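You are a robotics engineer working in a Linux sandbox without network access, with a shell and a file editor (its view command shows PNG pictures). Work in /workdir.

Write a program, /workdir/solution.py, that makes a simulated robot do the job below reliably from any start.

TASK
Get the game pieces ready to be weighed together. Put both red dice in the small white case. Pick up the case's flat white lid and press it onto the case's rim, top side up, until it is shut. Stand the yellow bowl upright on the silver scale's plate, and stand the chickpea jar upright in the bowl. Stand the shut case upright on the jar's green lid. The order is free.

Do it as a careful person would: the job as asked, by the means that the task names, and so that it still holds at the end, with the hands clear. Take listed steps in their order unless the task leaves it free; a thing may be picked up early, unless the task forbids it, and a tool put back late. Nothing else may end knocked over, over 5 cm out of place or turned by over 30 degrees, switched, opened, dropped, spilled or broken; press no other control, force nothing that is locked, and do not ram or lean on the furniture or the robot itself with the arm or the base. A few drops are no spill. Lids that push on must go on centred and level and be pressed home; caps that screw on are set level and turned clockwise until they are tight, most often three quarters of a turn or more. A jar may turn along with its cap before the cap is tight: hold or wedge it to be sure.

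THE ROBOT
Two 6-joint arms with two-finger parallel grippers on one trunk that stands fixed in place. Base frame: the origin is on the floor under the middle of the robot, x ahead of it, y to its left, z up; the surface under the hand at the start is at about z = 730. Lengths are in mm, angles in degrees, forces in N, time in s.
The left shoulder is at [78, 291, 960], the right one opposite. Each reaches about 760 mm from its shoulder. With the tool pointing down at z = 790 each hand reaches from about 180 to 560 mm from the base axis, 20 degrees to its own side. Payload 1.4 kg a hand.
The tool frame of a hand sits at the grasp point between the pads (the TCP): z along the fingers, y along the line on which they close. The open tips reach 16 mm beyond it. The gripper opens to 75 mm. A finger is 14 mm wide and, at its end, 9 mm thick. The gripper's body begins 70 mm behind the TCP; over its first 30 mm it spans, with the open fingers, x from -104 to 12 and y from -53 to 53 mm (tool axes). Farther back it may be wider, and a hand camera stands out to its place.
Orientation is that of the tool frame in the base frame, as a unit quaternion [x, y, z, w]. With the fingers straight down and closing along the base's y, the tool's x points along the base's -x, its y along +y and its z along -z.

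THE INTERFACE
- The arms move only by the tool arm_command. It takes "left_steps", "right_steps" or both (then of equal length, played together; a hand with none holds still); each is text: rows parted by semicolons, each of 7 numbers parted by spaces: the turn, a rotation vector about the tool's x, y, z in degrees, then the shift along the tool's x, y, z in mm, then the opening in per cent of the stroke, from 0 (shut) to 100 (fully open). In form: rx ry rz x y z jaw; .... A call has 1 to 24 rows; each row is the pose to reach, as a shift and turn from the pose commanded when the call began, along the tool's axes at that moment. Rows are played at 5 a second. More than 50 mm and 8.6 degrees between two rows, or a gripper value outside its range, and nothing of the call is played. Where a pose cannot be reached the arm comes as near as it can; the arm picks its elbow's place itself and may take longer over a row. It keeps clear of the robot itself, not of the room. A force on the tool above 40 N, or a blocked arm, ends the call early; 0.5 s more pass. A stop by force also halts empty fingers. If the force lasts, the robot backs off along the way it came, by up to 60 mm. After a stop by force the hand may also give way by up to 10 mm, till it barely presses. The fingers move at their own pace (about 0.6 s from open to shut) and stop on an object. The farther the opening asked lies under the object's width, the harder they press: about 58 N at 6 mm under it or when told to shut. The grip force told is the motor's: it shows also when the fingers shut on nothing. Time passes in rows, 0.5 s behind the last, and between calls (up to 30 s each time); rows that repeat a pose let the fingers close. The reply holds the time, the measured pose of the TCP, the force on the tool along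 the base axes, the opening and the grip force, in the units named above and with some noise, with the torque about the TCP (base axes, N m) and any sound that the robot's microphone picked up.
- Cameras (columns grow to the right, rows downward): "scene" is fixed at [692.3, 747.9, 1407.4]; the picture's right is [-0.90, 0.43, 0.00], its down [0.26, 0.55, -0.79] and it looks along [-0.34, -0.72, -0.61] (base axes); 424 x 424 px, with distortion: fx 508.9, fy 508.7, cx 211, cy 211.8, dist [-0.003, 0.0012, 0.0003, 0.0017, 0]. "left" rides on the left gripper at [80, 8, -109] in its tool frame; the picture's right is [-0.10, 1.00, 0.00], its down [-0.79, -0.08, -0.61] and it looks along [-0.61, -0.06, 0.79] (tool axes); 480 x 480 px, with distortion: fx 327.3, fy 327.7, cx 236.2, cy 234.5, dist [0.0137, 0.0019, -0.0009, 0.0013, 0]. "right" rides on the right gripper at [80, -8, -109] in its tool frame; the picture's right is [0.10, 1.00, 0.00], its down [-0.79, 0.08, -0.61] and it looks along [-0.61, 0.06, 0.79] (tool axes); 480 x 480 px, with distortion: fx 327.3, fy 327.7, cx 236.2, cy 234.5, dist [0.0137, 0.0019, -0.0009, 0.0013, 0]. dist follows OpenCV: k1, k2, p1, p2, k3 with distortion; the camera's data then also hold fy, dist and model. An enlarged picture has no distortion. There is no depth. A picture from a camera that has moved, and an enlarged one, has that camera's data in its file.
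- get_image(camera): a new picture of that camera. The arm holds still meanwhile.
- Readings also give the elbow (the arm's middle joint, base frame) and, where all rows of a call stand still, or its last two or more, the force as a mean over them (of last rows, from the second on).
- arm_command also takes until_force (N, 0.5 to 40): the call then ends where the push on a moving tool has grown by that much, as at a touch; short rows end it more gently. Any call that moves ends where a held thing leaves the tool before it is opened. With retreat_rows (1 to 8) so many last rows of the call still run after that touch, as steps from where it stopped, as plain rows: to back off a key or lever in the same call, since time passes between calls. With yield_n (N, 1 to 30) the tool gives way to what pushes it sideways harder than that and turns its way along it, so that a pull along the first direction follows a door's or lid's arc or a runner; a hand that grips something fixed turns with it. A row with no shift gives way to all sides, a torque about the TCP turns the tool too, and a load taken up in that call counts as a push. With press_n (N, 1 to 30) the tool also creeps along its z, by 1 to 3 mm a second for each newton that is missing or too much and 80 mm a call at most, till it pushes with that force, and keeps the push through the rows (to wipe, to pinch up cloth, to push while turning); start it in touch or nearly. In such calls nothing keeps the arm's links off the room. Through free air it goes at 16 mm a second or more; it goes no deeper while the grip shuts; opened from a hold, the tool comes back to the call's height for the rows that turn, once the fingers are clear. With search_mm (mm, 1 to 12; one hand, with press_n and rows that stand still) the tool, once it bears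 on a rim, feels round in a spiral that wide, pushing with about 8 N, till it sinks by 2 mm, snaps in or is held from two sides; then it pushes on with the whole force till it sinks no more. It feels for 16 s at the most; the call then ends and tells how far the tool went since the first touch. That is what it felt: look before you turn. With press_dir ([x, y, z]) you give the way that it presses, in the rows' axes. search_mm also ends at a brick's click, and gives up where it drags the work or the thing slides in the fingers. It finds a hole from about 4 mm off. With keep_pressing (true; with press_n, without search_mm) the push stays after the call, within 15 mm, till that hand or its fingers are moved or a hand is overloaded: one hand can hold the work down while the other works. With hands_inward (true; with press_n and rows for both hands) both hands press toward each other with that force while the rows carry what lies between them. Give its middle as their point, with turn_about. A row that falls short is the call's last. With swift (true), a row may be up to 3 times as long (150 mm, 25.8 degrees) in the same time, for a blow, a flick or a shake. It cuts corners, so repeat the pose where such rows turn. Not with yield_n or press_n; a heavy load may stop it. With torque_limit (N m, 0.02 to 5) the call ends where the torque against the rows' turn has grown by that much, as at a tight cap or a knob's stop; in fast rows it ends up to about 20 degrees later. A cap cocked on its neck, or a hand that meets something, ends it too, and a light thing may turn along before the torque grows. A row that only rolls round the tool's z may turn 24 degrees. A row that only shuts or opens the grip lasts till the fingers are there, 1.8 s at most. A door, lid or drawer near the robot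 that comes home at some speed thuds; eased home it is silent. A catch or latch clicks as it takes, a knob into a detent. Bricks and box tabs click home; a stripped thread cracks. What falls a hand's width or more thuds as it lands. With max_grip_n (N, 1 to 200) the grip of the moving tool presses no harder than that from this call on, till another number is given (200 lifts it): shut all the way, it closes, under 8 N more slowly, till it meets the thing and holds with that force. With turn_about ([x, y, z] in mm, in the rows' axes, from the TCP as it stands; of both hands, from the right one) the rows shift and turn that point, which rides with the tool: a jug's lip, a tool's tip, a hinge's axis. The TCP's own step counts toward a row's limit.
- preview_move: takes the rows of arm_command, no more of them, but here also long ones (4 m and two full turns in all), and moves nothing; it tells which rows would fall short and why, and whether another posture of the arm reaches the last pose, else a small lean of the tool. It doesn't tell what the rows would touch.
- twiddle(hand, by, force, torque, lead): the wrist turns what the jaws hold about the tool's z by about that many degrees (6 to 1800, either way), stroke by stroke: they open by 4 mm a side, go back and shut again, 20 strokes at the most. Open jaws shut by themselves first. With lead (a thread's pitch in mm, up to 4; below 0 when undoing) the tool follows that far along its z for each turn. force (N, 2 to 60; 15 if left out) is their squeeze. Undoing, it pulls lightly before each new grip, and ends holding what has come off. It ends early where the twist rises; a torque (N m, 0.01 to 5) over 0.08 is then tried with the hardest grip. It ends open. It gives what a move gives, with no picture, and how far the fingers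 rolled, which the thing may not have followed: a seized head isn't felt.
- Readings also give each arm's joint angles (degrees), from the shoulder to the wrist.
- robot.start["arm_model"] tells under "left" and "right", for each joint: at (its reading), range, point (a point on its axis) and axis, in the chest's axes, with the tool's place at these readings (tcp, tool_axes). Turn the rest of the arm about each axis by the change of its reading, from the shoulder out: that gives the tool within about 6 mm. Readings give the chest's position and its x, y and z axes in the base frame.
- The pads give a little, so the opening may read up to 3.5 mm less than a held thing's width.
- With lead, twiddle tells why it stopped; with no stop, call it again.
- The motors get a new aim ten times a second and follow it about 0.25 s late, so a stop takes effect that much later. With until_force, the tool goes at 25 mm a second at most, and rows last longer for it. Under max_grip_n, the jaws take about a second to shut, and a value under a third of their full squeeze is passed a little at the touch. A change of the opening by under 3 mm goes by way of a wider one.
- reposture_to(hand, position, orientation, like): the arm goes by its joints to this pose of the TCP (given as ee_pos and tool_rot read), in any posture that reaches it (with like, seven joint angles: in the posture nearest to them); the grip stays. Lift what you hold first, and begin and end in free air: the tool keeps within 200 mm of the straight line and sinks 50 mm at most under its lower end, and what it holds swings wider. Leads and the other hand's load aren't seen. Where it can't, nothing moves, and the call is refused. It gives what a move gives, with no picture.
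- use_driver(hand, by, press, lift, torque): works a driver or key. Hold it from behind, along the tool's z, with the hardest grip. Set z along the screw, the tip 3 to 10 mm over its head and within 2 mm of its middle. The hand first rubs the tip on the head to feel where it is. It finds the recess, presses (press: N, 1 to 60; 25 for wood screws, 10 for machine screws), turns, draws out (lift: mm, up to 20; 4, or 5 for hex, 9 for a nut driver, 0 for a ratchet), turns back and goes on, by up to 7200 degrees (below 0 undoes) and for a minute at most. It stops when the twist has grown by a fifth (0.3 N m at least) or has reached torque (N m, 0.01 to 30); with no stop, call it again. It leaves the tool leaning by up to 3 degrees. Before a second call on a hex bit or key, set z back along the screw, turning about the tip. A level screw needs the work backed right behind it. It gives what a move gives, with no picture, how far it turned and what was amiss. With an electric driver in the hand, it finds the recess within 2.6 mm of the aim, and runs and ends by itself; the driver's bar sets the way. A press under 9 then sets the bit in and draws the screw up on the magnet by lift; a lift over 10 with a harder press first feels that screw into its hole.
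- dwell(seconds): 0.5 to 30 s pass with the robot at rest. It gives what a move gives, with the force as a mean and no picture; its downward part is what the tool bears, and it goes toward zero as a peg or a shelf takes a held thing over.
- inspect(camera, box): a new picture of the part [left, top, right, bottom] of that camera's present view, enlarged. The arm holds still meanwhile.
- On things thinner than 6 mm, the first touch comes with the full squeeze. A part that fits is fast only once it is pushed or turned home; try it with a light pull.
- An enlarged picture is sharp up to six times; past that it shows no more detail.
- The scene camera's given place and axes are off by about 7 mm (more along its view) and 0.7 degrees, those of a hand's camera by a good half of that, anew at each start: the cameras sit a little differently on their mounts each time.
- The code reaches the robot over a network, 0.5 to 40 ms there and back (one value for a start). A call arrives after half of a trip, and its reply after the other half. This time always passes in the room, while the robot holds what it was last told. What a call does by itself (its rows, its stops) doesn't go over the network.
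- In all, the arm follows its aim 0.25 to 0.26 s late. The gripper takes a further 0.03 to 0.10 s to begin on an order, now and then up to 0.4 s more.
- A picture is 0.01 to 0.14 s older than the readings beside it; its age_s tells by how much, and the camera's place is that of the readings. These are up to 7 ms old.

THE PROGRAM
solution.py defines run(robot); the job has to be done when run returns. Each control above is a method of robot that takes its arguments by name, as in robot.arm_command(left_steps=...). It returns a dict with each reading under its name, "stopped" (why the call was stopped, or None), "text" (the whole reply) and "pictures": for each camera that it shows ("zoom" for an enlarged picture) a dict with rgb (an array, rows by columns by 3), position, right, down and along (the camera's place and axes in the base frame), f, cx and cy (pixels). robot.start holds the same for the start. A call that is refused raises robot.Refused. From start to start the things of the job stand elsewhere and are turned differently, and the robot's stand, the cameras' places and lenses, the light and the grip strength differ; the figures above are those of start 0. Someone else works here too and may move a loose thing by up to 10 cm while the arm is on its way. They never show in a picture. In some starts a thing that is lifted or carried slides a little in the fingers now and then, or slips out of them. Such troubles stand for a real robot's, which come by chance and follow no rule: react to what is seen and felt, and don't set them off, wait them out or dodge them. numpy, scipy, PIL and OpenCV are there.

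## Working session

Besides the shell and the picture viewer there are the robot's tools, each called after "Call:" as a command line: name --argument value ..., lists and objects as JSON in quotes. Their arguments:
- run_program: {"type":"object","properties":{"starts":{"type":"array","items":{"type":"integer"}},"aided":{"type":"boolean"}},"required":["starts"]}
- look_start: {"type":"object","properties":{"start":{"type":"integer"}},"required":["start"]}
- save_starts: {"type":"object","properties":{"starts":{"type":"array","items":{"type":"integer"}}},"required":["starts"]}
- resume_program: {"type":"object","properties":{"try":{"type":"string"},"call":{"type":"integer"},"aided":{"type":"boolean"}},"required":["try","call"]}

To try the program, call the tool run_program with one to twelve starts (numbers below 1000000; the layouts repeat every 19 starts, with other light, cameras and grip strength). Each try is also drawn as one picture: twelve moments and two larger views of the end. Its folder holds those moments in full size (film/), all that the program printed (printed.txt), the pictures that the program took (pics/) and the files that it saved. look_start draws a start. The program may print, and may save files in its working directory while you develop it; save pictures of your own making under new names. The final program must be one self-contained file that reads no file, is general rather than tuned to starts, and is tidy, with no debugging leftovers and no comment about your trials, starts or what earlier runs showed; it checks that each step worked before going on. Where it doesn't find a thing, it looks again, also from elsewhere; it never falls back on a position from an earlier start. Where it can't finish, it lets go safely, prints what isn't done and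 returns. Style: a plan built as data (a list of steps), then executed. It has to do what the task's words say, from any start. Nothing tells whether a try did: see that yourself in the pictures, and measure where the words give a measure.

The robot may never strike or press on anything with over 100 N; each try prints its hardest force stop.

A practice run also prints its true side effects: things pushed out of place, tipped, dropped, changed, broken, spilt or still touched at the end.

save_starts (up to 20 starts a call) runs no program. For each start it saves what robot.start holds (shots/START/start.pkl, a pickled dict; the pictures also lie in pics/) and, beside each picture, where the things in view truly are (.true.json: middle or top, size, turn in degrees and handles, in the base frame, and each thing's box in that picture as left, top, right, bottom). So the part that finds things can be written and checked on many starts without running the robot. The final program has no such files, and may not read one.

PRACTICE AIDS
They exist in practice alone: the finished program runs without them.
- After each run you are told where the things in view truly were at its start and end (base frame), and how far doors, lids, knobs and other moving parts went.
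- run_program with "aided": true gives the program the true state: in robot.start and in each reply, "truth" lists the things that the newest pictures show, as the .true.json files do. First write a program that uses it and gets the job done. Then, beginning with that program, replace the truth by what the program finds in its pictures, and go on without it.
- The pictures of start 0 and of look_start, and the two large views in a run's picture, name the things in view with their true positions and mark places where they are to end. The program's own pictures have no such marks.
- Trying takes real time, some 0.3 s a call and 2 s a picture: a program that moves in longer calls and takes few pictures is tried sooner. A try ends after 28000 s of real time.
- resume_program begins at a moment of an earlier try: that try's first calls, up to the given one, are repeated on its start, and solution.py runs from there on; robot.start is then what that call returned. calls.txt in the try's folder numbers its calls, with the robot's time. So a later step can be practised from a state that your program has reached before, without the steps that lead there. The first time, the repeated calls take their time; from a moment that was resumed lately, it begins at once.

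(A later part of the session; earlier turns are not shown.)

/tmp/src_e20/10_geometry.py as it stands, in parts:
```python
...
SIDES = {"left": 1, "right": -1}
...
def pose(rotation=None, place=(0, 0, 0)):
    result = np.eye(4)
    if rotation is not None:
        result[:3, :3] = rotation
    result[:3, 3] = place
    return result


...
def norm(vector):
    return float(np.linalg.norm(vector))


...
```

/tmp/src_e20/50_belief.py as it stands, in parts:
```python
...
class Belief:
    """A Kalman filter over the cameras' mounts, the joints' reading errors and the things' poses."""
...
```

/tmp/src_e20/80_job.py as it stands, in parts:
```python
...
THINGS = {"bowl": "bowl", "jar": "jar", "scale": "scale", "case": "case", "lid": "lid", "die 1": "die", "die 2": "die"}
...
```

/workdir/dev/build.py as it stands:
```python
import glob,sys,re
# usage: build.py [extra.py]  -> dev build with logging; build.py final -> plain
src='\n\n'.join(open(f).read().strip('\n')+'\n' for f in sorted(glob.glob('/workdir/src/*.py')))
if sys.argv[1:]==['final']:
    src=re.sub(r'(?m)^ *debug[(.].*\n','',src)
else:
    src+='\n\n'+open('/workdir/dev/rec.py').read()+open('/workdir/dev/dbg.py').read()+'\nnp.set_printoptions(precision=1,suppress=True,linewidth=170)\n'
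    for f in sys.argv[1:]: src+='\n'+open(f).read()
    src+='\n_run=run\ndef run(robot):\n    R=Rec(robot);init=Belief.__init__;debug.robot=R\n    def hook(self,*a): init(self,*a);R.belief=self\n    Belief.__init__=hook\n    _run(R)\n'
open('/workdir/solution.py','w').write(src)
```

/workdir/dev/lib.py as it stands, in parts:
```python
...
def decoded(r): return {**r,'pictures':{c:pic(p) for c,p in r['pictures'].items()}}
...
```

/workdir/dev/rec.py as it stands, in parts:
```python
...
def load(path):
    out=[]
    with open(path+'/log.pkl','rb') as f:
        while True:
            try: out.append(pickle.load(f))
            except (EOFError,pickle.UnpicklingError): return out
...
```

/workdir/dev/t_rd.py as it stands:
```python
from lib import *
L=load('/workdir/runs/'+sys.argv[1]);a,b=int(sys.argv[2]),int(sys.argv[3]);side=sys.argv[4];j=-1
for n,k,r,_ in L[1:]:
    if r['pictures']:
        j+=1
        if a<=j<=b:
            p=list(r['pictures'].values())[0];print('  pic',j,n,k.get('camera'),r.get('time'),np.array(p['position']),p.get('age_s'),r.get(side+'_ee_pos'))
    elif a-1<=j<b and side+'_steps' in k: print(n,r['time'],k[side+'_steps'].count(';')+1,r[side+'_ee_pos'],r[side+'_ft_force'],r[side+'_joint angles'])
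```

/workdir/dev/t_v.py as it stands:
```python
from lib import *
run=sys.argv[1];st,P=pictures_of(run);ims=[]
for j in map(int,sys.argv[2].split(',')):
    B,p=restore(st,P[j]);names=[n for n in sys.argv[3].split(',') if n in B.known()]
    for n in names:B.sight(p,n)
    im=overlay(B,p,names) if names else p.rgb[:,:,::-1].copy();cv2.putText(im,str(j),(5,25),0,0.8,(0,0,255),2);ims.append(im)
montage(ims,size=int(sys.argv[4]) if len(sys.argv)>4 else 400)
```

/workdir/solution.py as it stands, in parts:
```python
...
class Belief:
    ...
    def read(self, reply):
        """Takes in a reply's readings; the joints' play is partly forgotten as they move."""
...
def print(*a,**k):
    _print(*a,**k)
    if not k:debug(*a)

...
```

View /workdir/runs/037_start177/film.png

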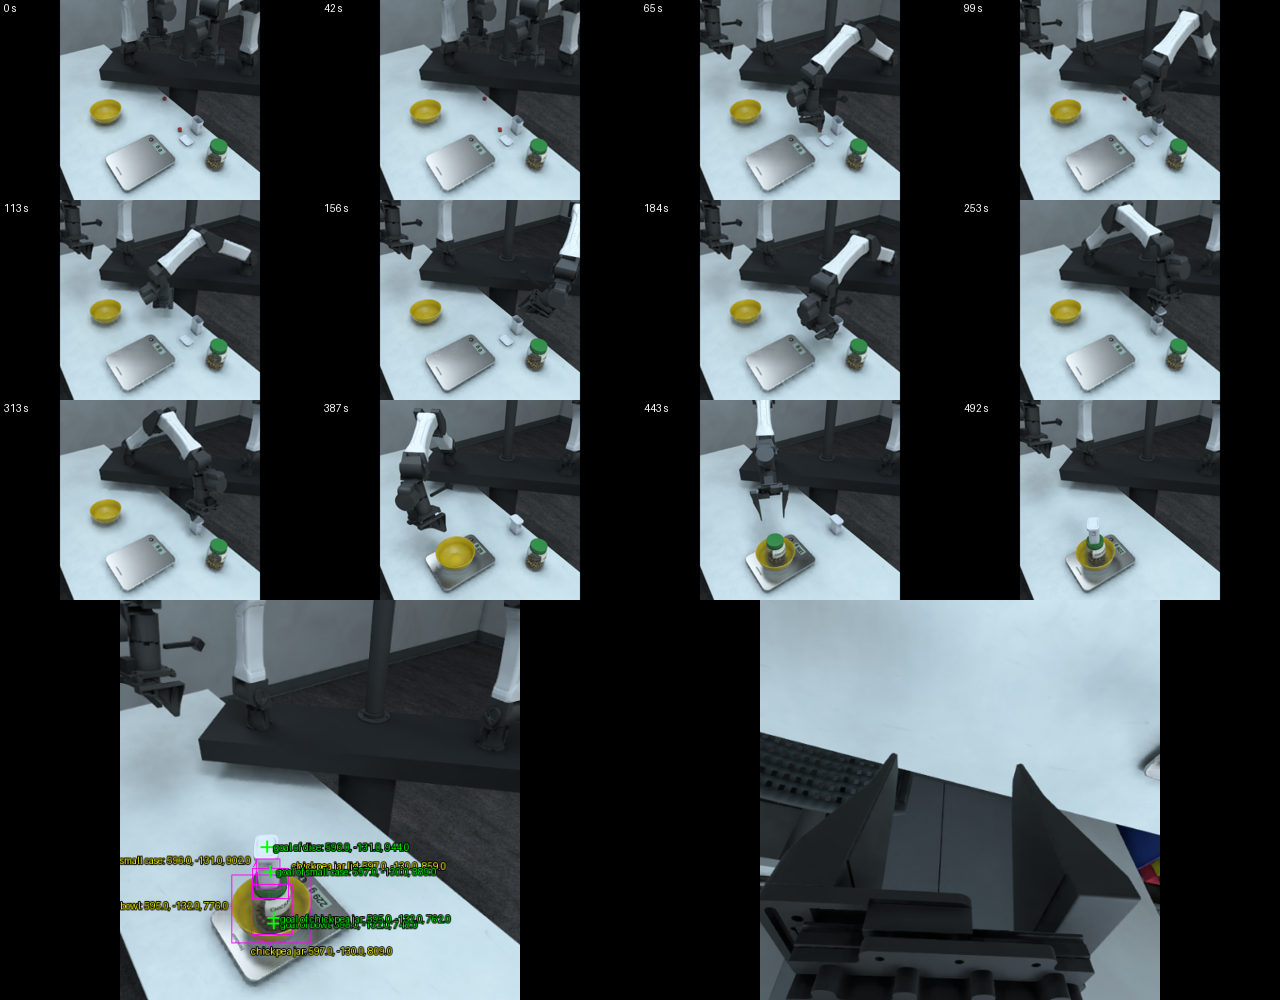

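```bash
cd /workdir; for s in 175 177 183 184 185; do echo == $s; awk '/pick lid/{f=1;n=0;delete a} f{a[n++]=$0} /^stand the bowl/{if(f){for(i=0;i<n;i++)print a[i];exit}}' runs/037_start$s/debug.txt | grep -E "pick lid|case.*lid|lower|bear|rocked|HEARD" | grep -v "jar\|scale\|bowl" | tail -n +1 | cut -c1-110; done
```

```text
== 175
pick lid left [474.8 -27.1 748.3  71.8  -0.   22.   -0. ]
   bear 1 0.5 [-2.6  1.   4.2] []
   #47 l case+0.92/1.0/1 lid+0.86/0.9/0
   #49 l case+0.85/0.6/1 lid+0.82/0.9/0
   #50 s case+0.79/0.7/3 lid+0.71/0.6/1
   #52 l case+0.75/0.5/1 lid+0.79/0.9/0
   lower 6 [-0.8  0.8 -2.8  0.2  0.2  0.1] [ 4.4 -5.   4.8]
   bear 6 4.3 [ 1.1 -1.2 14.9] []
   rocked 5.6 [0. 0. 0.] pivot 1.7
   #54 l case+0.87/0.5/1 lid+0.83/0.9/0
   #55 s case+0.81/0.7/2 lid+0.72/0.6/0
   #57 l case+0.82/0.5/1 lid+0.80/0.9/1
   lower 9 [-0.1  0.9 -1.9  0.3  0.1 -0. ] [ 4.3 -2.7  5.3]
  HEARD snap
   bear 3 6.9 [-4.6  3.4  7. ] ['snap']
   rocked 1.0 [-1.1  0.3 -0. ] pivot 1.8
   lower 1 [ 1.6  2.6  3.   0.7 -0.4  0.2] [-4.6  3.4  7. ]
   bear 2 1.0 [ 0.7  0.5 10.3] ['snap']
== 177
pick lid right [496.5  37.  748.8 -37.4   0.   14.    0. ]
   bear 1 0.1 [1.5 1.6 4.5] []
   #66 r case+0.87/0.9/1 lid+0.79/0.9/0
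   #67 r case+0.71/0.6/1 lid+0.83/0.9/0
   #68 r case+0.71/0.6/1 lid+0.82/0.9/0
   #69 s case+0.77/0.7/3 lid+0.70/0.5/0
   #70 r case+0.60/0.5/2 lid+0.88/0.9/0
   #71 r case+0.61/0.5/0 lid+0.83/0.9/0
   lower 8 [-0.6 -0.1 -3.5  0.   0.1  0. ] [-3.9 -4.5  2.9]
   bear 6 2.1 [-2.8 -3.1 14.3] []
   rocked -4.9 [0. 0. 0.] pivot 0.4
   #72 r case+0.67/0.6/2 lid+0.84/0.9/0
   #73 r case+0.61/0.6/1 lid+0.81/0.9/0
   #74 s case+0.81/0.7/7 lid+0.71/0.5/2
   #75 r case+0.64/0.6/5 lid+0.86/0.9/1
   #76 r case+0.54/0.6/2 lid+0.81/0.9/0
   lower 11 [-0.5 -0.7 -0.5 -0.1 -0.  -0. ] [-0.2  0.1  4.6]
  HEARD snap
   bear 5 2.6 [-0.9 -0.9 12.7] ['snap']
   rocked -0.0 [ 0.7 -0.8 -0. ] pivot 0.3
   lower 1 [ 0.1  0.1  0.1  0.   0.2 -0.3] [-0.9 -0.9 12.7]
   bear 0 0.0 [-0.9 -0.9 12.7] ['snap']
== 183
pick lid right [485.9  41.8 748.3   3.4   0.   22.    0. ]
   bear 2 1.7 [-3.3 -2.2  5.3] []
   #49 r case+0.90/1.0/0 lid+0.83/0.9/0
   #51 r case+0.73/0.6/1 lid+0.80/0.9/0
   #52 s case+0.60/0.6/0 lid+0.77/0.4/1
   #54 r case+0.81/0.5/0 lid+0.80/0.9/0
   lower 8 [-0.7 -1.7 -3.2 -0.3  0.3  0.2] [-1.5 -1.1  4.4]
   bear 5 2.4 [-0.6 -1.  14.1] []
   rocked 4.3 [0. 0. 0.] pivot 1.5
   #56 r case+0.73/0.6/1 lid+0.82/0.9/0
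   #57 s case+0.66/0.7/1 lid+0.76/0.4/1
   #59 r case+0.80/0.5/0 lid+0.82/0.9/0
   lower 6 [ 0.3 -0.1  1.3  0.1 -0.1 -0.1] [-1.1 -0.4  1.3]
  HEARD snap
   bear 6 3.1 [ 0.7  0.8 13.3] ['snap']
   rocked 0.5 [-0.8  0.7  0. ] pivot 1.5
   lower 1 [ 0.3 -0.4  2.4  0.1 -0.1 -0.1] [ 0.7  0.8 13.3]
   bear 0 0.0 [ 0.7  0.8 13.3] ['snap']
== 184
pick lid left [531.9 -13.3 748.8  58.4   0.   14.    0. ]
   bear 2 0.6 [ 1.5 -0.3  5.8] []
   #47 l case+0.93/1.0/1 lid+0.80/0.9/1
   #49 l case+0.69/0.7/2 lid+0.79/0.9/0
   #50 s case+0.76/0.6/1 lid+0.81/0.5/1
   #52 l case+0.71/0.5/1 lid+0.81/0.9/1
   lower 8 [-0.9  0.8 -3.7  0.2  0.4  0.1] [0.2 0.5 2.4]
   bear 6 3.4 [ 3.  -2.3 16. ] []
   rocked 1.3 [0. 0. 0.] pivot 1.3
   #54 l case+0.67/0.6/1 lid+0.77/0.9/0
   #55 s case+0.83/0.6/1 lid+0.85/0.4/1
   #57 l case+0.68/0.5/1 lid+0.81/0.9/0
   lower 6 [-1.5  1.4 -6.7  0.4  0.3 -0.1] [0.2 0.4 0.9]
  HEARD snap
   bear 7 10.9 [-4.2  2.7 11.1] ['snap']
   rocked 4.7 [-0.3  0.3  0. ] pivot 2.6
   lower 1 [ 4.4 -1.9  2.4 -0.9 -0.8 -0.2] [-4.2  2.7 11.1]
   bear 0 0.0 [-4.2  2.7 11.1] ['snap']
== 185
pick lid right [580.   30.2 748.6  14.6  -0.   -2.    0. ]
   bear 1 0.5 [1.3 1.6 4.2] []
   #47 r case+0.88/1.0/2 lid+0.70/0.9/0
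   #49 r case+0.67/0.7/2 lid+0.76/0.9/0
   #50 s case+0.74/0.6/2 lid+0.93/0.5/1
   #52 r case+0.77/0.7/2 lid+0.80/0.9/0
   lower 9 [-1.9 -2.3 -3.7 -0.6  0.4  0.1] [-3.8 -4.3  3.9]
   bear 6 4.0 [-1.3 -0.5 15.5] []
   rocked 4.9 [0. 0. 0.] pivot 0.7
   #54 r case-0.37/0.7/-1 (again)+0.69/0.7/4 lid+0.79/0.9/0
   #55 s case+0.63/0.6/12 lid+0.92/0.5/1
   #57 r case+0.72/0.7/1 lid+0.77/0.9/0
   lower 6 [ 0.1 -1.   1.1 -0.1  0.  -0.3] [-1.5 -0.6  1.9]
  HEARD snap
   bear 6 4.8 [ 1.1  1.  12.1] ['snap']
   rocked 1.3 [-0.7  0.9  0. ] pivot 0.9
   lower 1 [ 2.5  0.3  3.9  0.1 -0.2 -0.4] [ 1.1  1.  12.1]
   bear 0 0.0 [ 1.1  1.  12.1] ['snap']
```

```bash
cd /workdir; sed -n 30,200p src/10_geometry.py; cat src/40_chain.py; python3 dev/build.py final; python3 -m py_compile solution.py; wc solution.py; awk 'length>120{print FILENAME": "FNR}' solution.py; grep -n -i "debug\|truth\|start [0-9]\|trial\|open(" solution.py; python3 -m pyflakes solution.py 2>&1 | head; python3 - <<'E'
import ast,re
s=open('/workdir/solution.py').read();t=ast.parse(s)
names=set()
for n in ast.walk(t):
    if isinstance(n,(ast.FunctionDef,ast.ClassDef)):names.add(n.name)
for n in t.body:
    if isinstance(n,ast.Assign):
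        for x in ast.walk(n.targets[0]):
            if isinstance(x,ast.Name):names.add(x.id)
print([n for n in names if len(re.findall(r'\b'+n+r'\b',s))<2])
E
```

```text
def inverse(frame):
    return pose(frame[:3, :3].T, -frame[:3, :3].T @ frame[:3, 3])


def apply(frame, points):
    return np.asarray(points, float) @ frame[:3, :3].T + frame[:3, 3]


def turn(vector):
    return cv2.Rodrigues(np.radians(np.asarray(vector, float)))[0]


def unturn(rotation):
    return np.degrees(Rotation.from_matrix(rotation).as_rotvec())


def nudged(frame, twist):
    """The frame shifted by twist[:3] and turned about its origin by twist[3:]."""
    return pose(turn(twist[3:]) @ frame[:3, :3], frame[:3, 3] + twist[:3])


def shifted(frame, shift):
    return pose(frame[:3, :3], frame[:3, 3] + shift)


def twist_between(start, end):
    return np.r_[end[:3, 3] - start[:3, 3], unturn(end[:3, :3] @ start[:3, :3].T)]


def lever(arm):
    """Carries a small twist from a point to another that lies `arm` away."""
    x, y, z = np.radians(arm)
    result = np.eye(6)
    result[:3, 3:] = [[0, z, -y], [-z, 0, x], [y, -x, 0]]
    return result


def both(rotation):
    return np.kron(np.eye(2), rotation)


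def upright(place, yaw):
    return pose(turn(UP * yaw), place)


def heading(vector):
    return np.degrees(np.arctan2(vector[1], vector[0]))


def wrapped(angle, period=360):
    return (angle + period / 2) % period - period / 2


def tilt(frame):
    return np.degrees(np.arccos(np.clip(frame[2, 2], -1, 1)))


def lies(frame):
    return tilt(frame) > 60


def norm(vector):
    return float(np.linalg.norm(vector))


def tool_pose(place, azimuth, pitch):
    """Fingers closing level, pointing along `azimuth` and `pitch` below the horizon."""
    return pose(turn(UP * azimuth) @ turn([0, 90 + pitch, 0]), place)


def ring(a, b, radius, z, x=0.0, y=0.0, steps=7):
    """A level rectangle with half sides a and b and rounded corners."""
    angle = np.radians((np.arange(4)[:, None] * 90 + np.linspace(0, 90, steps)).ravel())
    sx, sy = np.repeat([1, -1, -1, 1], steps), np.repeat([1, 1, -1, -1], steps)
    return np.c_[x + sx * (a - radius) + radius * np.cos(angle),
                 y + sy * (b - radius) + radius * np.sin(angle), np.full(4 * steps, float(z))]


def circle(radius, z, x=0.0, y=0.0, steps=48):
    angle = np.arange(steps) * 2 * np.pi / steps
    return np.c_[x + radius * np.cos(angle), y + radius * np.sin(angle), np.full(steps, float(z))]


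def box(xs, ys, zs):
    return np.array([[x, y, z] for x in xs for y in ys for z in zs], float)


def skin(corners, spacing):
    """Points all over a body with eight corners, given in the order of `box`."""
    grid = corners.reshape(2, 2, 2, 3)
    for axis in range(3):
        first, last = np.take(grid, 0, axis), np.take(grid, 1, axis)
        grid = np.linspace(first, last, int(np.abs(last - first).max() // spacing) + 2, axis=axis)
    outside = np.ones(grid.shape[:3], bool)
    outside[1:-1, 1:-1, 1:-1] = False
    return grid[outside]


def planes_of(*points):
    return np.unique(ConvexHull(np.vstack(points)).equations.round(4), axis=0)


def screened(planes, eye, points, shrink):
    """Which points a convex body, shrunk by some mm, hides from the eye."""
    near = planes[:, :3] @ eye + planes[:, 3] + shrink
    far = points @ planes[:, :3].T + planes[:, 3] + shrink
    with np.errstate(divide="ignore", invalid="ignore"):
        cut = near / (near - far)
    enters = np.where(near > 0, np.where(far < 0, cut, 2), 0).max(1)
    leaves = np.where((near <= 0) & (far > 0), cut, 1).min(1)
    return enters < leaves


# ---------------------------------------------------------------- kinematics

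MOVING = [0, 1, 3, 4, 5, 6]
SPRINGS = np.array([80, 80, 80, 10, 10, 10])          # N m per radian


def angle_about(axis, start, end):
    across = (axis[0] * (start[1] * end[2] - start[2] * end[1]) + axis[1] * (start[2] * end[0] - start[0] * end[2])
              + axis[2] * (start[0] * end[1] - start[1] * end[0]))
    return np.degrees(np.arctan2(across, start @ end - (start @ axis) * (end @ axis)))


class Chain:
    """An arm's joints: a turntable, three parallel hinges, a side swing and a roll."""

    def __init__(self, start, side):
        model, chest = start["arm_model"][side], np.array(start["chest position"])
        self.home, self.range = np.array(model["at"])[MOVING], np.array(model["range"])[MOVING]
        self.points, axes = np.array(model["point"])[MOVING] + chest, np.array(model["axis"])[MOVING]
        self.axes = axes / np.linalg.norm(axes, axis=1)[:, None]
        self.tool = pose(Rotation.from_matrix(np.array(model["tool_axes"]).T).as_matrix(), model["tcp"] + chest)
        self.wrist = self.points[5] + self.axes[5] * ((self.points[4] - self.points[5]) @ self.axes[5])

    def forward(self, joints):
        """The tool's pose, and each joint's axis and a point on it."""
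        rotation, shift, axes, points = np.eye(3), np.zeros(3), [], []
        for axis, point, angle in zip(self.axes, self.points, joints - self.home):
            axes.append(rotation @ axis)
            points.append(rotation @ point + shift)
            rotation = rotation @ turn(axis * angle)
            shift = points[-1] - rotation @ point
        return pose(rotation, shift) @ self.tool, np.array(axes), np.array(points)

    def pose(self, joints):
        return self.forward(joints)[0]

    def jacobian(self, joints):
        tool, axes, points = self.forward(joints)
        return np.vstack([np.radians(np.cross(axes, tool[:3, 3] - points)).T, axes.T])

    def solve(self, tool, stretch=False):
        """The joints for a pose of the tool; where the arm is too short, None or its full stretch."""
        axes, points, motion = self.axes, self.points, tool @ inverse(self.tool)
        wrist = apply(motion, self.wrist)
        base = angle_about(axes[0], self.wrist - points[0], wrist - points[0])
        back = turn(-base * axes[0])
        wrist, rotation = points[0] + back @ (wrist - points[0]), back @ motion[:3, :3]
        pointing, ahead = rotation @ axes[5], np.cross(axes[1], axes[4])
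        ahead = ahead * np.sign(ahead @ axes[5])
        sideways = np.clip(pointing @ axes[1], -1, 1)
        swung = ahead * np.sqrt(1 - sideways ** 2) + axes[1] * sideways
        swing, pitch = angle_about(axes[4], axes[5], swung), angle_about(axes[1], ahead, pointing)
        rest = (turn(pitch * axes[1]) @ turn(swing * axes[4])).T @ rotation
        roll = angle_about(axes[5], axes[4], rest @ axes[4])
        reach = wrist - turn(pitch * axes[1]) @ (self.wrist - points[3]) - points[1]
        upper, lower = points[2] - points[1], points[3] - points[2]
        cosine = (reach @ reach - upper @ upper - lower @ lower) / (2 * norm(upper) * norm(lower))
        if abs(cosine) > 1 and not stretch:
            return None
        bent = angle_about(axes[1], upper, lower)
        elbow = np.sign(bent) * np.degrees(np.arccos(np.clip(cosine, -1, 1))) - bent
        shoulder = angle_about(axes[1], upper + turn(elbow * axes[1]) @ lower, reach)
        joints = self.home + [base, shoulder, elbow, pitch - shoulder - elbow, swing, roll]
        middle = self.range.mean(1)
        return middle + (joints - middle + 180) % 360 - 180

    def room(self, joints):
        """Degrees left to the nearest end of a joint's range."""
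        if joints is None:
            return -np.inf
        return min((joints - self.range[:, 0]).min(), (self.range[:, 1] - joints).min())

    def give(self, joints, force):
        """How far the joints' aims have to lead for the tool to push with a force."""
        return np.degrees(np.degrees(self.jacobian(joints)[:3].T) @ force / 1000 / SPRINGS)

    def torques(self, joints, payload):
        """Gravity's torque on each joint in N m, from rough masses."""
        tool, axes, points = self.forward(joints)
        masses = [(2, points[2], 1.3), (3, points[3], 1.0), (5, points[5], 0.5),
                  (6, apply(tool, [-45, 0, -85]), 0.6), (6, tool[:3, 3], payload)]
        result = np.zeros(6)
        for carriers, place, mass in masses:
            arms = place - points[:carriers]
            result[:carriers] += 0.0098 * mass * (arms[:, 0] * axes[:carriers, 1] - arms[:, 1] * axes[:carriers, 0])
        return result


  2063  12414 103474 solution.py
1850:    def reopen(self, arm):
1869:                self.reopen(arm)
python3.13: No module named pyflakes
[]
```

```bash
cd /workdir; python3 dev/build.py; python3 -m py_compile solution.py
```

```text
(no output)
```

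Call:
run_program --starts '[187,188,189,190,191,192,193,1001,2002,3003,4004,5005]'

```text
start 187: the program ran to its end; ended at 359 s after 286 calls; force stops 0; side effects: none; picture: runs/038_start187/film.png
truly, at the start (base frame, mm): dice middle [211.0, -37.0, 738.0], turned -32.0 degrees; small case middle [320.0, -84.0, 765.0], turned 56.0 degrees; dice middle [424.0, -69.0, 738.0], turned -119.0 degrees; bowl middle [463.0, -339.0, 758.0], turned -117.0 degrees; kitchen scale pan top [591.0, -126.0, 748.0], turned -135.0 degrees; chickpea jar middle [550.0, 153.0, 784.0], turned -124.0 degrees; chickpea jar lid middle [550.0, 153.0, 834.0], turned -124.0 degrees; small case lid middle [445.0, 49.0, 735.0], turned -135.0 degrees; kitchen scale tare button middle [479.0, -91.0, 749.0], slid to -0.0 (shut 0.0, open 2.0); kitchen scale middle [578.0, -113.0, 739.0], turned -135.0 degrees
truly, at the end (base frame, mm): small case middle [596.0, -122.0, 902.0], turned 16.0 degrees; bowl middle [593.0, -123.0, 776.0], turned -69.0 degrees; kitchen scale pan top [591.0, -126.0, 748.0], turned -135.0 degrees; chickpea jar middle [595.0, -123.0, 809.0], turned -145.0 degrees; chickpea jar lid middle [595.0, -123.0, 859.0], turned -145.0 degrees
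truly, parts that move: kitchen scale tare button slides from 0 (shut) to 2 (open) mm: -0 at the start, -0 to -0 on the way, -0 at the end
put the first die in the case
  trouble: the die 1 is not where it was
put the first die in the case
put the second die in the case
press the lid onto the case
stand the bowl on the scale
stand the jar in the bowl
stand the case on the jar
the job is done

start 188: the program ran to its end; ended at 411 s after 326 calls; force stops 0; side effects: none; picture: runs/038_start188/film.png
truly, at the start (base frame, mm): dice middle [397.0, -42.0, 738.0], turned -159.0 degrees; small case middle [364.0, 38.0, 765.0], turned 122.0 degrees; dice middle [416.0, 195.0, 738.0], turned 171.0 degrees; bowl middle [368.0, -243.0, 758.0], turned 15.0 degrees; kitchen scale pan top [658.0, -59.0, 748.0], turned -135.0 degrees; chickpea jar middle [620.0, 268.0, 784.0], turned -39.0 degrees; chickpea jar lid middle [620.0, 268.0, 834.0], turned -39.0 degrees; small case lid middle [512.0, 116.0, 735.0], turned -135.0 degrees; kitchen scale tare button middle [545.0, -25.0, 749.0], slid to -0.0 (shut 0.0, open 2.0)
truly, at the end (base frame, mm): small case middle [660.0, -60.0, 902.0], turned 28.0 degrees; bowl middle [661.0, -58.0, 776.0], turned -6.0 degrees; kitchen scale pan top [658.0, -59.0, 748.0], turned -135.0 degrees; chickpea jar middle [662.0, -62.0, 809.0], turned -72.0 degrees; chickpea jar lid middle [662.0, -61.0, 859.0], turned -72.0 degrees
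truly, parts that move: kitchen scale tare button slides from 0 (shut) to 2 (open) mm: -0 at the start, -0 to -0 on the way, -0 at the end
put the first die in the case
  trouble: the die 1 is not where it was
put the first die in the case
put the second die in the case
press the lid onto the case
stand the bowl on the scale
stand the jar in the bowl
stand the case on the jar
the job is done

start 189: the program ran to its end; ended at 565 s after 431 calls; force stops 0; side effects: none; picture: runs/038_start189/film.png
truly, at the start (base frame, mm): dice middle [383.0, 57.0, 738.0], turned -178.0 degrees; small case middle [418.0, -2.0, 765.0], turned 14.0 degrees; dice middle [537.0, 180.0, 738.0], turned 132.0 degrees; bowl middle [580.0, -249.0, 758.0], turned -112.0 degrees; kitchen scale pan top [736.0, -52.0, 748.0], turned -135.0 degrees; chickpea jar middle [778.0, 279.0, 784.0], turned 139.0 degrees; chickpea jar lid middle [778.0, 279.0, 834.0], turned 138.0 degrees; kitchen scale tare button middle [624.0, -17.0, 749.0], slid to -0.0 (shut 0.0, open 2.0)
truly, at the end (base frame, mm): small case middle [714.0, -59.0, 902.0], turned 18.0 degrees; bowl middle [710.0, -60.0, 776.0], turned -110.0 degrees; kitchen scale pan top [736.0, -52.0, 748.0], turned -135.0 degrees; chickpea jar middle [712.0, -58.0, 809.0], turned 96.0 degrees; chickpea jar lid middle [712.0, -58.0, 859.0], turned 96.0 degrees
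truly, parts that move: kitchen scale tare button slides from 0 (shut) to 2 (open) mm: -0 at the start, -0 to -0 on the way, -0 at the end
put the first die in the case
put the second die in the case
  trouble: the die 2 is not where it was
put the second die in the case
press the lid onto the case
  trouble: the lid needed another grip
press the lid onto the case
stand the bowl on the scale
stand the jar in the bowl
  trouble: the jar needed another grip
stand the jar in the bowl
stand the case on the jar
the job is done

start 190: the program ran to its end; ended at 369 s after 271 calls; force stops 0; side effects: none; picture: runs/038_start190/film.png
truly, at the start (base frame, mm): dice middle [227.0, 29.0, 738.0], turned -3.0 degrees; small case middle [392.0, -15.0, 765.0], turned 104.0 degrees; dice middle [419.0, 227.0, 738.0], turned 85.0 degrees; bowl middle [511.0, -261.0, 758.0], turned -19.0 degrees; kitchen scale pan top [648.0, -68.0, 748.0], turned -135.0 degrees; chickpea jar middle [631.0, 216.0, 784.0], turned -16.0 degrees; chickpea jar lid middle [631.0, 216.0, 834.0], turned -16.0 degrees; small case lid middle [503.0, 107.0, 735.0], turned -135.0 degrees; kitchen scale tare button middle [536.0, -34.0, 749.0], slid to -0.0 (shut 0.0, open 2.0)
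truly, at the end (base frame, mm): small case middle [653.0, -67.0, 902.0], turned 27.0 degrees; bowl middle [649.0, -66.0, 776.0], turned 69.0 degrees; kitchen scale pan top [648.0, -68.0, 748.0], turned -135.0 degrees; chickpea jar middle [651.0, -70.0, 809.0], turned -33.0 degrees; chickpea jar lid middle [650.0, -69.0, 859.0], turned -33.0 degrees
truly, parts that move: kitchen scale tare button slides from 0 (shut) to 2 (open) mm: -0 at the start, -0 to -0 on the way, -0 at the end
put the first die in the case
put the second die in the case
press the lid onto the case
stand the bowl on the scale
stand the jar in the bowl
stand the case on the jar
the job is done

start 191: the program ran to its end; ended at 392 s after 281 calls; force stops 0; side effects: none; picture: runs/038_start191/film.png
truly, at the start (base frame, mm): dice middle [447.0, -85.0, 738.0], turned 146.0 degrees; small case middle [416.0, -215.0, 765.0], turned 162.0 degrees; dice middle [479.0, -16.0, 738.0], turned -151.0 degrees; bowl middle [550.0, -281.0, 758.0], turned 25.0 degrees; kitchen scale pan top [647.0, -21.0, 748.0], turned -90.0 degrees; chickpea jar middle [418.0, 277.0, 784.0], turned 75.0 degrees; chickpea jar lid middle [418.0, 277.0, 834.0], turned 75.0 degrees; small case lid middle [420.0, 0.0, 735.0], turned -90.0 degrees; kitchen scale tare button middle [543.0, -76.0, 749.0], slid to -0.0 (shut 0.0, open 2.0)
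truly, at the end (base frame, mm): small case middle [657.0, -21.0, 902.0], turned -159.0 degrees; bowl middle [651.0, -22.0, 776.0], turned 24.0 degrees; chickpea jar middle [654.0, -23.0, 809.0], turned 35.0 degrees; chickpea jar lid middle [654.0, -23.0, 859.0], turned 35.0 degrees
truly, parts that move: kitchen scale tare button slides from 0 (shut) to 2 (open) mm: -0 at the start, -0 to -0 on the way, -0 at the end
put the first die in the case
put the second die in the case
press the lid onto the case
stand the bowl on the scale
stand the jar in the bowl
stand the case on the jar
the job is done

start 192: the program ran to its end; ended at 418 s after 322 calls; force stops 0; side effects: none; picture: runs/038_start192/film.png
truly, at the start (base frame, mm): dice middle [378.0, -119.0, 738.0], turned 159.0 degrees; small case middle [324.0, -57.0, 765.0], turned 17.0 degrees; dice middle [279.0, 55.0, 738.0], turned 111.0 degrees; bowl middle [453.0, -367.0, 758.0], turned 41.0 degrees; kitchen scale pan top [572.0, -145.0, 748.0], turned -135.0 degrees; chickpea jar middle [462.0, 138.0, 784.0], turned 108.0 degrees; chickpea jar lid middle [462.0, 138.0, 834.0], turned 108.0 degrees; small case lid middle [426.0, 30.0, 735.0], turned -135.0 degrees; kitchen scale tare button middle [460.0, -110.0, 749.0], slid to -0.0 (shut 0.0, open 2.0); kitchen scale middle [559.0, -132.0, 739.0], turned -135.0 degrees
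truly, at the end (base frame, mm): small case middle [585.0, -144.0, 902.0], turned -75.0 degrees; bowl middle [576.0, -146.0, 776.0], turned 21.0 degrees; kitchen scale pan top [572.0, -145.0, 748.0], turned -135.0 degrees; chickpea jar middle [580.0, -145.0, 809.0], turned 82.0 degrees; chickpea jar lid middle [580.0, -145.0, 859.0], turned 82.0 degrees; small case lid middle [585.0, -144.0, 937.0], turned 105.0 degrees
truly, parts that move: kitchen scale tare button slides from 0 (shut) to 2 (open) mm: -0 at the start, -0 to -0 on the way, -0 at the end
put the first die in the case
put the second die in the case
press the lid onto the case
  trouble: the lid is not where it was
press the lid onto the case
  trouble: the lid needed another grip
press the lid onto the case
stand the bowl on the scale
stand the jar in the bowl
stand the case on the jar
the job is done

start 193: the program ran to its end; ended at 381 s after 279 calls; force stops 0; side effects: none; picture: runs/038_start193/film.png
truly, at the start (base frame, mm): dice middle [430.0, -49.0, 738.0], turned -94.0 degrees; small case middle [387.0, -28.0, 765.0], turned 31.0 degrees; dice middle [542.0, 229.0, 738.0], turned -114.0 degrees; bowl middle [528.0, -289.0, 758.0], turned -14.0 degrees; kitchen scale pan top [680.0, -37.0, 748.0], turned -135.0 degrees; chickpea jar middle [759.0, 219.0, 784.0], turned 116.0 degrees; chickpea jar lid middle [759.0, 219.0, 834.0], turned 116.0 degrees; small case lid middle [535.0, 139.0, 735.0], turned -135.0 degrees; kitchen scale tare button middle [568.0, -2.0, 749.0], slid to -0.0 (shut 0.0, open 2.0); kitchen scale middle [668.0, -24.0, 739.0], turned -135.0 degrees
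truly, at the end (base frame, mm): small case middle [682.0, -39.0, 902.0], turned 26.0 degrees; bowl middle [675.0, -39.0, 776.0], turned -3.0 degrees; kitchen scale pan top [680.0, -37.0, 748.0], turned -135.0 degrees; chickpea jar middle [677.0, -41.0, 809.0], turned 93.0 degrees; chickpea jar lid middle [677.0, -41.0, 859.0], turned 93.0 degrees
truly, parts that move: kitchen scale tare button slides from 0 (shut) to 2 (open) mm: -0 at the start, -0 to -0 on the way, -0 at the end
put the first die in the case
put the second die in the case
press the lid onto the case
stand the bowl on the scale
stand the jar in the bowl
stand the case on the jar
the job is done

start 1001: the program ran to its end; ended at 432 s after 350 calls; force stops 0; side effects: none; picture: runs/038_start1001/film.png
truly, at the start (base frame, mm): dice middle [568.0, 93.0, 738.0], turned -67.0 degrees; small case middle [489.0, 23.0, 765.0], turned -126.0 degrees; dice middle [523.0, 300.0, 738.0], turned 150.0 degrees; bowl middle [390.0, -171.0, 758.0], turned -62.0 degrees; kitchen scale pan top [724.0, 7.0, 748.0], turned -135.0 degrees; chickpea jar middle [742.0, 325.0, 784.0], turned 96.0 degrees; chickpea jar lid middle [742.0, 325.0, 834.0], turned 96.0 degrees; small case lid middle [578.0, 183.0, 735.0], turned -135.0 degrees; kitchen scale tare button middle [612.0, 42.0, 749.0], slid to -0.0 (shut 0.0, open 2.0)
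truly, at the end (base frame, mm): small case middle [697.0, 15.0, 902.0], turned -115.0 degrees; bowl middle [697.0, 18.0, 776.0], turned -43.0 degrees; kitchen scale pan top [724.0, 7.0, 748.0], turned -135.0 degrees; chickpea jar middle [698.0, 16.0, 809.0], turned 72.0 degrees; chickpea jar lid middle [698.0, 16.0, 859.0], turned 72.0 degrees
truly, parts that move: kitchen scale tare button slides from 0 (shut) to 2 (open) mm: -0 at the start, -0 to -0 on the way, -0 at the end
put the first die in the case
put the second die in the case
press the lid onto the case
stand the bowl on the scale
stand the jar in the bowl
stand the case on the jar
the job is done

start 2002: the program ran to its end; ended at 404 s after 313 calls; force stops 0; side effects: none; picture: runs/038_start2002/film.png
truly, at the start (base frame, mm): dice middle [215.0, -120.0, 738.0], turned -105.0 degrees; small case middle [346.0, -30.0, 765.0], turned 20.0 degrees; dice middle [373.0, 45.0, 738.0], turned -160.0 degrees; bowl middle [383.0, -261.0, 758.0], turned 111.0 degrees; kitchen scale pan top [567.0, -102.0, 748.0], turned -135.0 degrees; chickpea jar middle [632.0, 84.0, 784.0], turned -111.0 degrees; chickpea jar lid middle [632.0, 84.0, 834.0], turned -111.0 degrees; small case lid middle [421.0, 74.0, 735.0], turned -135.0 degrees; kitchen scale tare button middle [455.0, -67.0, 749.0], slid to -0.0 (shut 0.0, open 2.0); kitchen scale middle [554.0, -89.0, 739.0], turned -135.0 degrees
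truly, at the end (base frame, mm): small case middle [568.0, -98.0, 902.0], turned 26.0 degrees; bowl middle [569.0, -102.0, 776.0], turned 114.0 degrees; kitchen scale pan top [567.0, -102.0, 748.0], turned -135.0 degrees; chickpea jar middle [567.0, -99.0, 809.0], turned -134.0 degrees; chickpea jar lid middle [567.0, -99.0, 859.0], turned -134.0 degrees
truly, parts that move: kitchen scale tare button slides from 0 (shut) to 2 (open) mm: -0 at the start, -0 to -0 on the way, -0 at the end
put the first die in the case
put the second die in the case
press the lid onto the case
stand the bowl on the scale
stand the jar in the bowl
stand the case on the jar
the job is done

start 3003: the program ran to its end; ended at 374 s after 282 calls; force stops 0; side effects: none; picture: runs/038_start3003/film.png
truly, at the start (base frame, mm): dice middle [447.0, -85.0, 738.0], turned 146.0 degrees; small case middle [416.0, -215.0, 765.0], turned 162.0 degrees; dice middle [479.0, -16.0, 738.0], turned -151.0 degrees; bowl middle [550.0, -281.0, 758.0], turned 25.0 degrees; kitchen scale pan top [647.0, -21.0, 748.0], turned -90.0 degrees; chickpea jar middle [418.0, 277.0, 784.0], turned 75.0 degrees; chickpea jar lid middle [418.0, 277.0, 834.0], turned 75.0 degrees; small case lid middle [420.0, 0.0, 735.0], turned -90.0 degrees; kitchen scale tare button middle [543.0, -76.0, 749.0], slid to -0.0 (shut 0.0, open 2.0)
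truly, at the end (base frame, mm): small case middle [659.0, -16.0, 902.0], turned -152.0 degrees; bowl middle [652.0, -15.0, 776.0], turned 24.0 degrees; chickpea jar middle [656.0, -16.0, 809.0], turned 32.0 degrees; chickpea jar lid middle [656.0, -16.0, 859.0], turned 32.0 degrees
truly, parts that move: kitchen scale tare button slides from 0 (shut) to 2 (open) mm: -0 at the start, -0 to -0 on the way, -0 at the end
put the first die in the case
put the second die in the case
press the lid onto the case
stand the bowl on the scale
stand the jar in the bowl
stand the case on the jar
the job is done

start 4004: the program ran to its end; ended at 389 s after 304 calls; force stops 0; side effects: none; picture: runs/038_start4004/film.png
truly, at the start (base frame, mm): dice middle [472.0, -109.0, 738.0], turned -103.0 degrees; small case middle [417.0, 17.0, 765.0], turned 37.0 degrees; dice middle [394.0, 77.0, 738.0], turned -127.0 degrees; bowl middle [453.0, -311.0, 758.0], turned 130.0 degrees; kitchen scale pan top [712.0, -176.0, 748.0], turned -135.0 degrees; chickpea jar middle [626.0, 121.0, 784.0], turned 90.0 degrees; chickpea jar lid middle [626.0, 121.0, 834.0], turned 90.0 degrees; kitchen scale tare button middle [600.0, -141.0, 749.0], slid to -0.0 (shut 0.0, open 2.0); small case lid middle [566.0, -1.0, 735.0], turned -135.0 degrees
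truly, at the end (base frame, mm): dice middle [725.0, -175.0, 878.0], turned -97.0 degrees; small case middle [726.0, -173.0, 902.0], turned 7.0 degrees; dice middle [719.0, -175.0, 894.0], turned -171.0 degrees; bowl middle [717.0, -175.0, 776.0], turned 179.0 degrees; kitchen scale pan top [712.0, -176.0, 748.0], turned -135.0 degrees; chickpea jar middle [720.0, -173.0, 809.0], turned 68.0 degrees; chickpea jar lid middle [720.0, -173.0, 859.0], turned 68.0 degrees
truly, parts that move: kitchen scale tare button slides from 0 (shut) to 2 (open) mm: -0 at the start, -0 to -0 on the way, -0 at the end
put the first die in the case
put the second die in the case
  trouble: the die 2 is not where it was
put the second die in the case
press the lid onto the case
stand the bowl on the scale
stand the jar in the bowl
stand the case on the jar
the job is done

start 5005: the program ran to its end; ended at 305 s after 251 calls; force stops 0; side effects: none; picture: runs/038_start5005/film.png
truly, at the start (base frame, mm): dice middle [251.0, -331.0, 738.0], turned 46.0 degrees; small case middle [399.0, -258.0, 765.0], turned 172.0 degrees; dice middle [364.0, -326.0, 738.0], turned -130.0 degrees; bowl middle [284.0, -533.0, 758.0], turned -66.0 degrees; kitchen scale pan top [485.0, -507.0, 748.0], turned 180.0 degrees; chickpea jar middle [678.0, -184.0, 784.0], turned 93.0 degrees; chickpea jar lid middle [678.0, -184.0, 834.0], turned 93.0 degrees; kitchen scale tare button middle [430.0, -403.0, 749.0], slid to -0.0 (shut 0.0, open 2.0); small case lid middle [506.0, -280.0, 735.0], turned 180.0 degrees; kitchen scale middle [485.0, -489.0, 739.0], turned 180.0 degrees
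truly, at the end (base frame, mm): small case middle [485.0, -510.0, 902.0], turned 149.0 degrees; bowl middle [484.0, -507.0, 776.0], turned -50.0 degrees; kitchen scale pan top [485.0, -507.0, 748.0], turned 180.0 degrees; chickpea jar middle [486.0, -509.0, 809.0], turned 54.0 degrees; chickpea jar lid middle [486.0, -509.0, 859.0], turned 54.0 degrees; small case lid middle [485.0, -510.0, 937.0], turned 150.0 degrees; kitchen scale tare button middle [430.0, -403.0, 749.0], slid to -0.0 (shut 0.0, open 2.0); kitchen scale middle [485.0, -489.0, 739.0], turned 180.0 degrees
truly, parts that move: kitchen scale tare button slides from 0 (shut) to 2 (open) mm: -0 at the start, -0 to -0 on the way, -0 at the end
put the first die in the case
put the second die in the case
press the lid onto the case
stand the bowl on the scale
stand the jar in the bowl
stand the case on the jar
the job is done
```

```bash
cd /workdir/dev; grep -A8 -m1 "pick lid" ../runs/038_start192/debug.txt | cut -c1-130; cat > t_move.py <<'E'
from lib import *
rows=[]
for d in sorted(glob.glob('/workdir/runs/03[78]_*')):
    L=load(d);st=decoded(L[0][2]);B=Belief(st,THINGS);j=-1;last=None;seq=[]
    for n,k,r,_ in L[1:]:
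        if n=='arm_command':
            B.read(r);seq=[];rows_=sum(v.count(';')+1 for kk,v in k.items() if kk.endswith('steps'));last=dict(B.readings)
        if r['pictures']:
            j+=1;c=k['camera']
            if c in SIDES and last:
                p=list(r['pictures'].values())[0];axes=np.column_stack([p['right'],p['down'],p['along']])
                if n=='get_image' or True:
                    g=pose(Rotation.from_matrix(axes).as_matrix(),p['position'])
                    seq.append((n,c,g))
                    if len(seq)==2 and seq[0][0]=='get_image' and seq[1][0]=='inspect' and seq[0][1]==c:
                        a=norm(seq[0][2][:3,3]-(last[c]@B.mounts[c])[:3,3]);b=norm(seq[1][2][:3,3]-seq[0][2][:3,3]);rows.append((b,a,rows_,d[-12:],j))
rows.sort(reverse=True);b=np.array([r[:2] for r in rows]);print(len(rows),np.percentile(b[:,0],[50,90,97,99]),np.percentile(b[:,1],[50,90,97,99]))
for r in rows[:14]:print(round(r[0],1),round(r[1],1),*r[2:])
E
python3 t_move.py
```

```text
pick lid right [491.4  42.4 748.8 -87.7   0.   14.    0. ]
   #38 r lid+0.82/1.0/12 scale+0.76/0.5/1
   #39 r lid-0.16/1.0/-1 (again)+0.72/1.0/26
   #40 r lid-0.33/1.0/-1 scale+0.57/0.4/7
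   #40 r lid-0.54/1.0/-1
   #40 r lid-0.54/1.0/-1
   #41 r lid-0.49/1.0/-1 (again)-0.43/1.0/-1
  trouble: the lid is not where it was
   #42 s bowl+0.89/1.0/2 jar+0.92/1.0/2 scale+0.75/0.9/1
480 [0.   0.14 0.31 0.41] [0.71 1.18 1.4  1.48]
2.0 1.5 2 038_start192 41
0.8 0.9 17 038_start192 39
0.7 0.1 3 037_start180 22
0.5 1.0 2 037_start182 15
0.4 1.2 2 038_start188 51
0.4 0.5 3 38_start1001 15
0.4 0.8 3 037_start183 56
0.4 1.1 2 038_start189 13
0.4 1.2 3 037_start183 39
0.4 1.3 2 038_start187 13
0.4 0.7 3 037_start186 22
0.4 0.9 11 38_start1001 26
0.3 1.0 19 037_start185 41
0.3 0.6 2 037_start180 28
```

```bash
cd /workdir/dev; python3 t_rd.py 038_start192 38 44 right | cut -c1-150; python3 t_v.py 038_start192 38,39,40,41,43,44 lid,case,scale 480
```

```text
arm_command 116.5 4 [329.6, -70.4, 875.5] [-1.0, -1.2, -1.8] [37.8, 36.6, 0.0, 81.5, 68.4, 89.7, 19.9]
arm_command 120.8 17 [420.5, 29.8, 798.2] [6.9, 5.1, -0.5] [42.8, 68.7, 0.0, 38.2, 79.3, 105.9, 86.1]
  pic 38 get_image right None [345.1 105.5 882. ] 0.056 None
  pic 39 inspect right None [345.2 105.4 881.2] 0.032 None
arm_command 123.5 4 [428.2, 24.8, 767.1] [1.5, 1.4, 0.3] [41.9, 76.4, 0.0, 30.1, 81.7, 106.1, 86.6]
arm_command 124.5 2 [433.1, 25.5, 761.6] [-0.2, 1.0, -0.7] [41.6, 75.8, 0.0, 32.3, 78.8, 106.1, 86.4]
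arm_command 125.5 2 [434.6, 27.7, 765.2] [9.3, 7.8, -1.8] [41.7, 75.9, 0.0, 31.2, 79.3, 106.2, 86.4]
  pic 40 get_image right None [361.8 105.6 849.4] 0.043 None
  pic 41 inspect right None [360.8 104.3 848.2] 0.05 None
arm_command 130.2 3 [432.5, 25.5, 765.1] [-8.2, -7.3, 0.5] [41.6, 73.9, 0.0, 35.4, 77.2, 106.2, 86.4]
arm_command 131.1 2 [432.5, 25.5, 765.2] [-8.0, -7.2, -0.3] [41.6, 73.9, 0.0, 35.3, 77.2, 106.2, 86.4]
arm_command 132.5 4 [429.8, 25.9, 773.7] [6.5, 5.7, -0.8] [41.9, 75.3, 0.0, 30.6, 81.6, 106.2, 86.6]
arm_command 133.7 3 [428.4, 29.0, 782.0] [-2.0, -2.2, -0.8] [42.3, 72.4, 0.0, 34.5, 79.5, 106.2, 86.7]
arm_command 134.8 3 [423.8, 35.5, 818.4] [-5.9, -6.9, -1.9] [43.2, 68.4, 0.0, 34.0, 82.6, 106.2, 88.2]
  pic 42 get_image scene None [ 656.9  394.9 1657.1] 0.107 None
  pic 43 get_image right None [348.8 112.5 902.8] 0.037 None
  pic 44 inspect right None [348.8 112.5 902.9] 0.056 None
```

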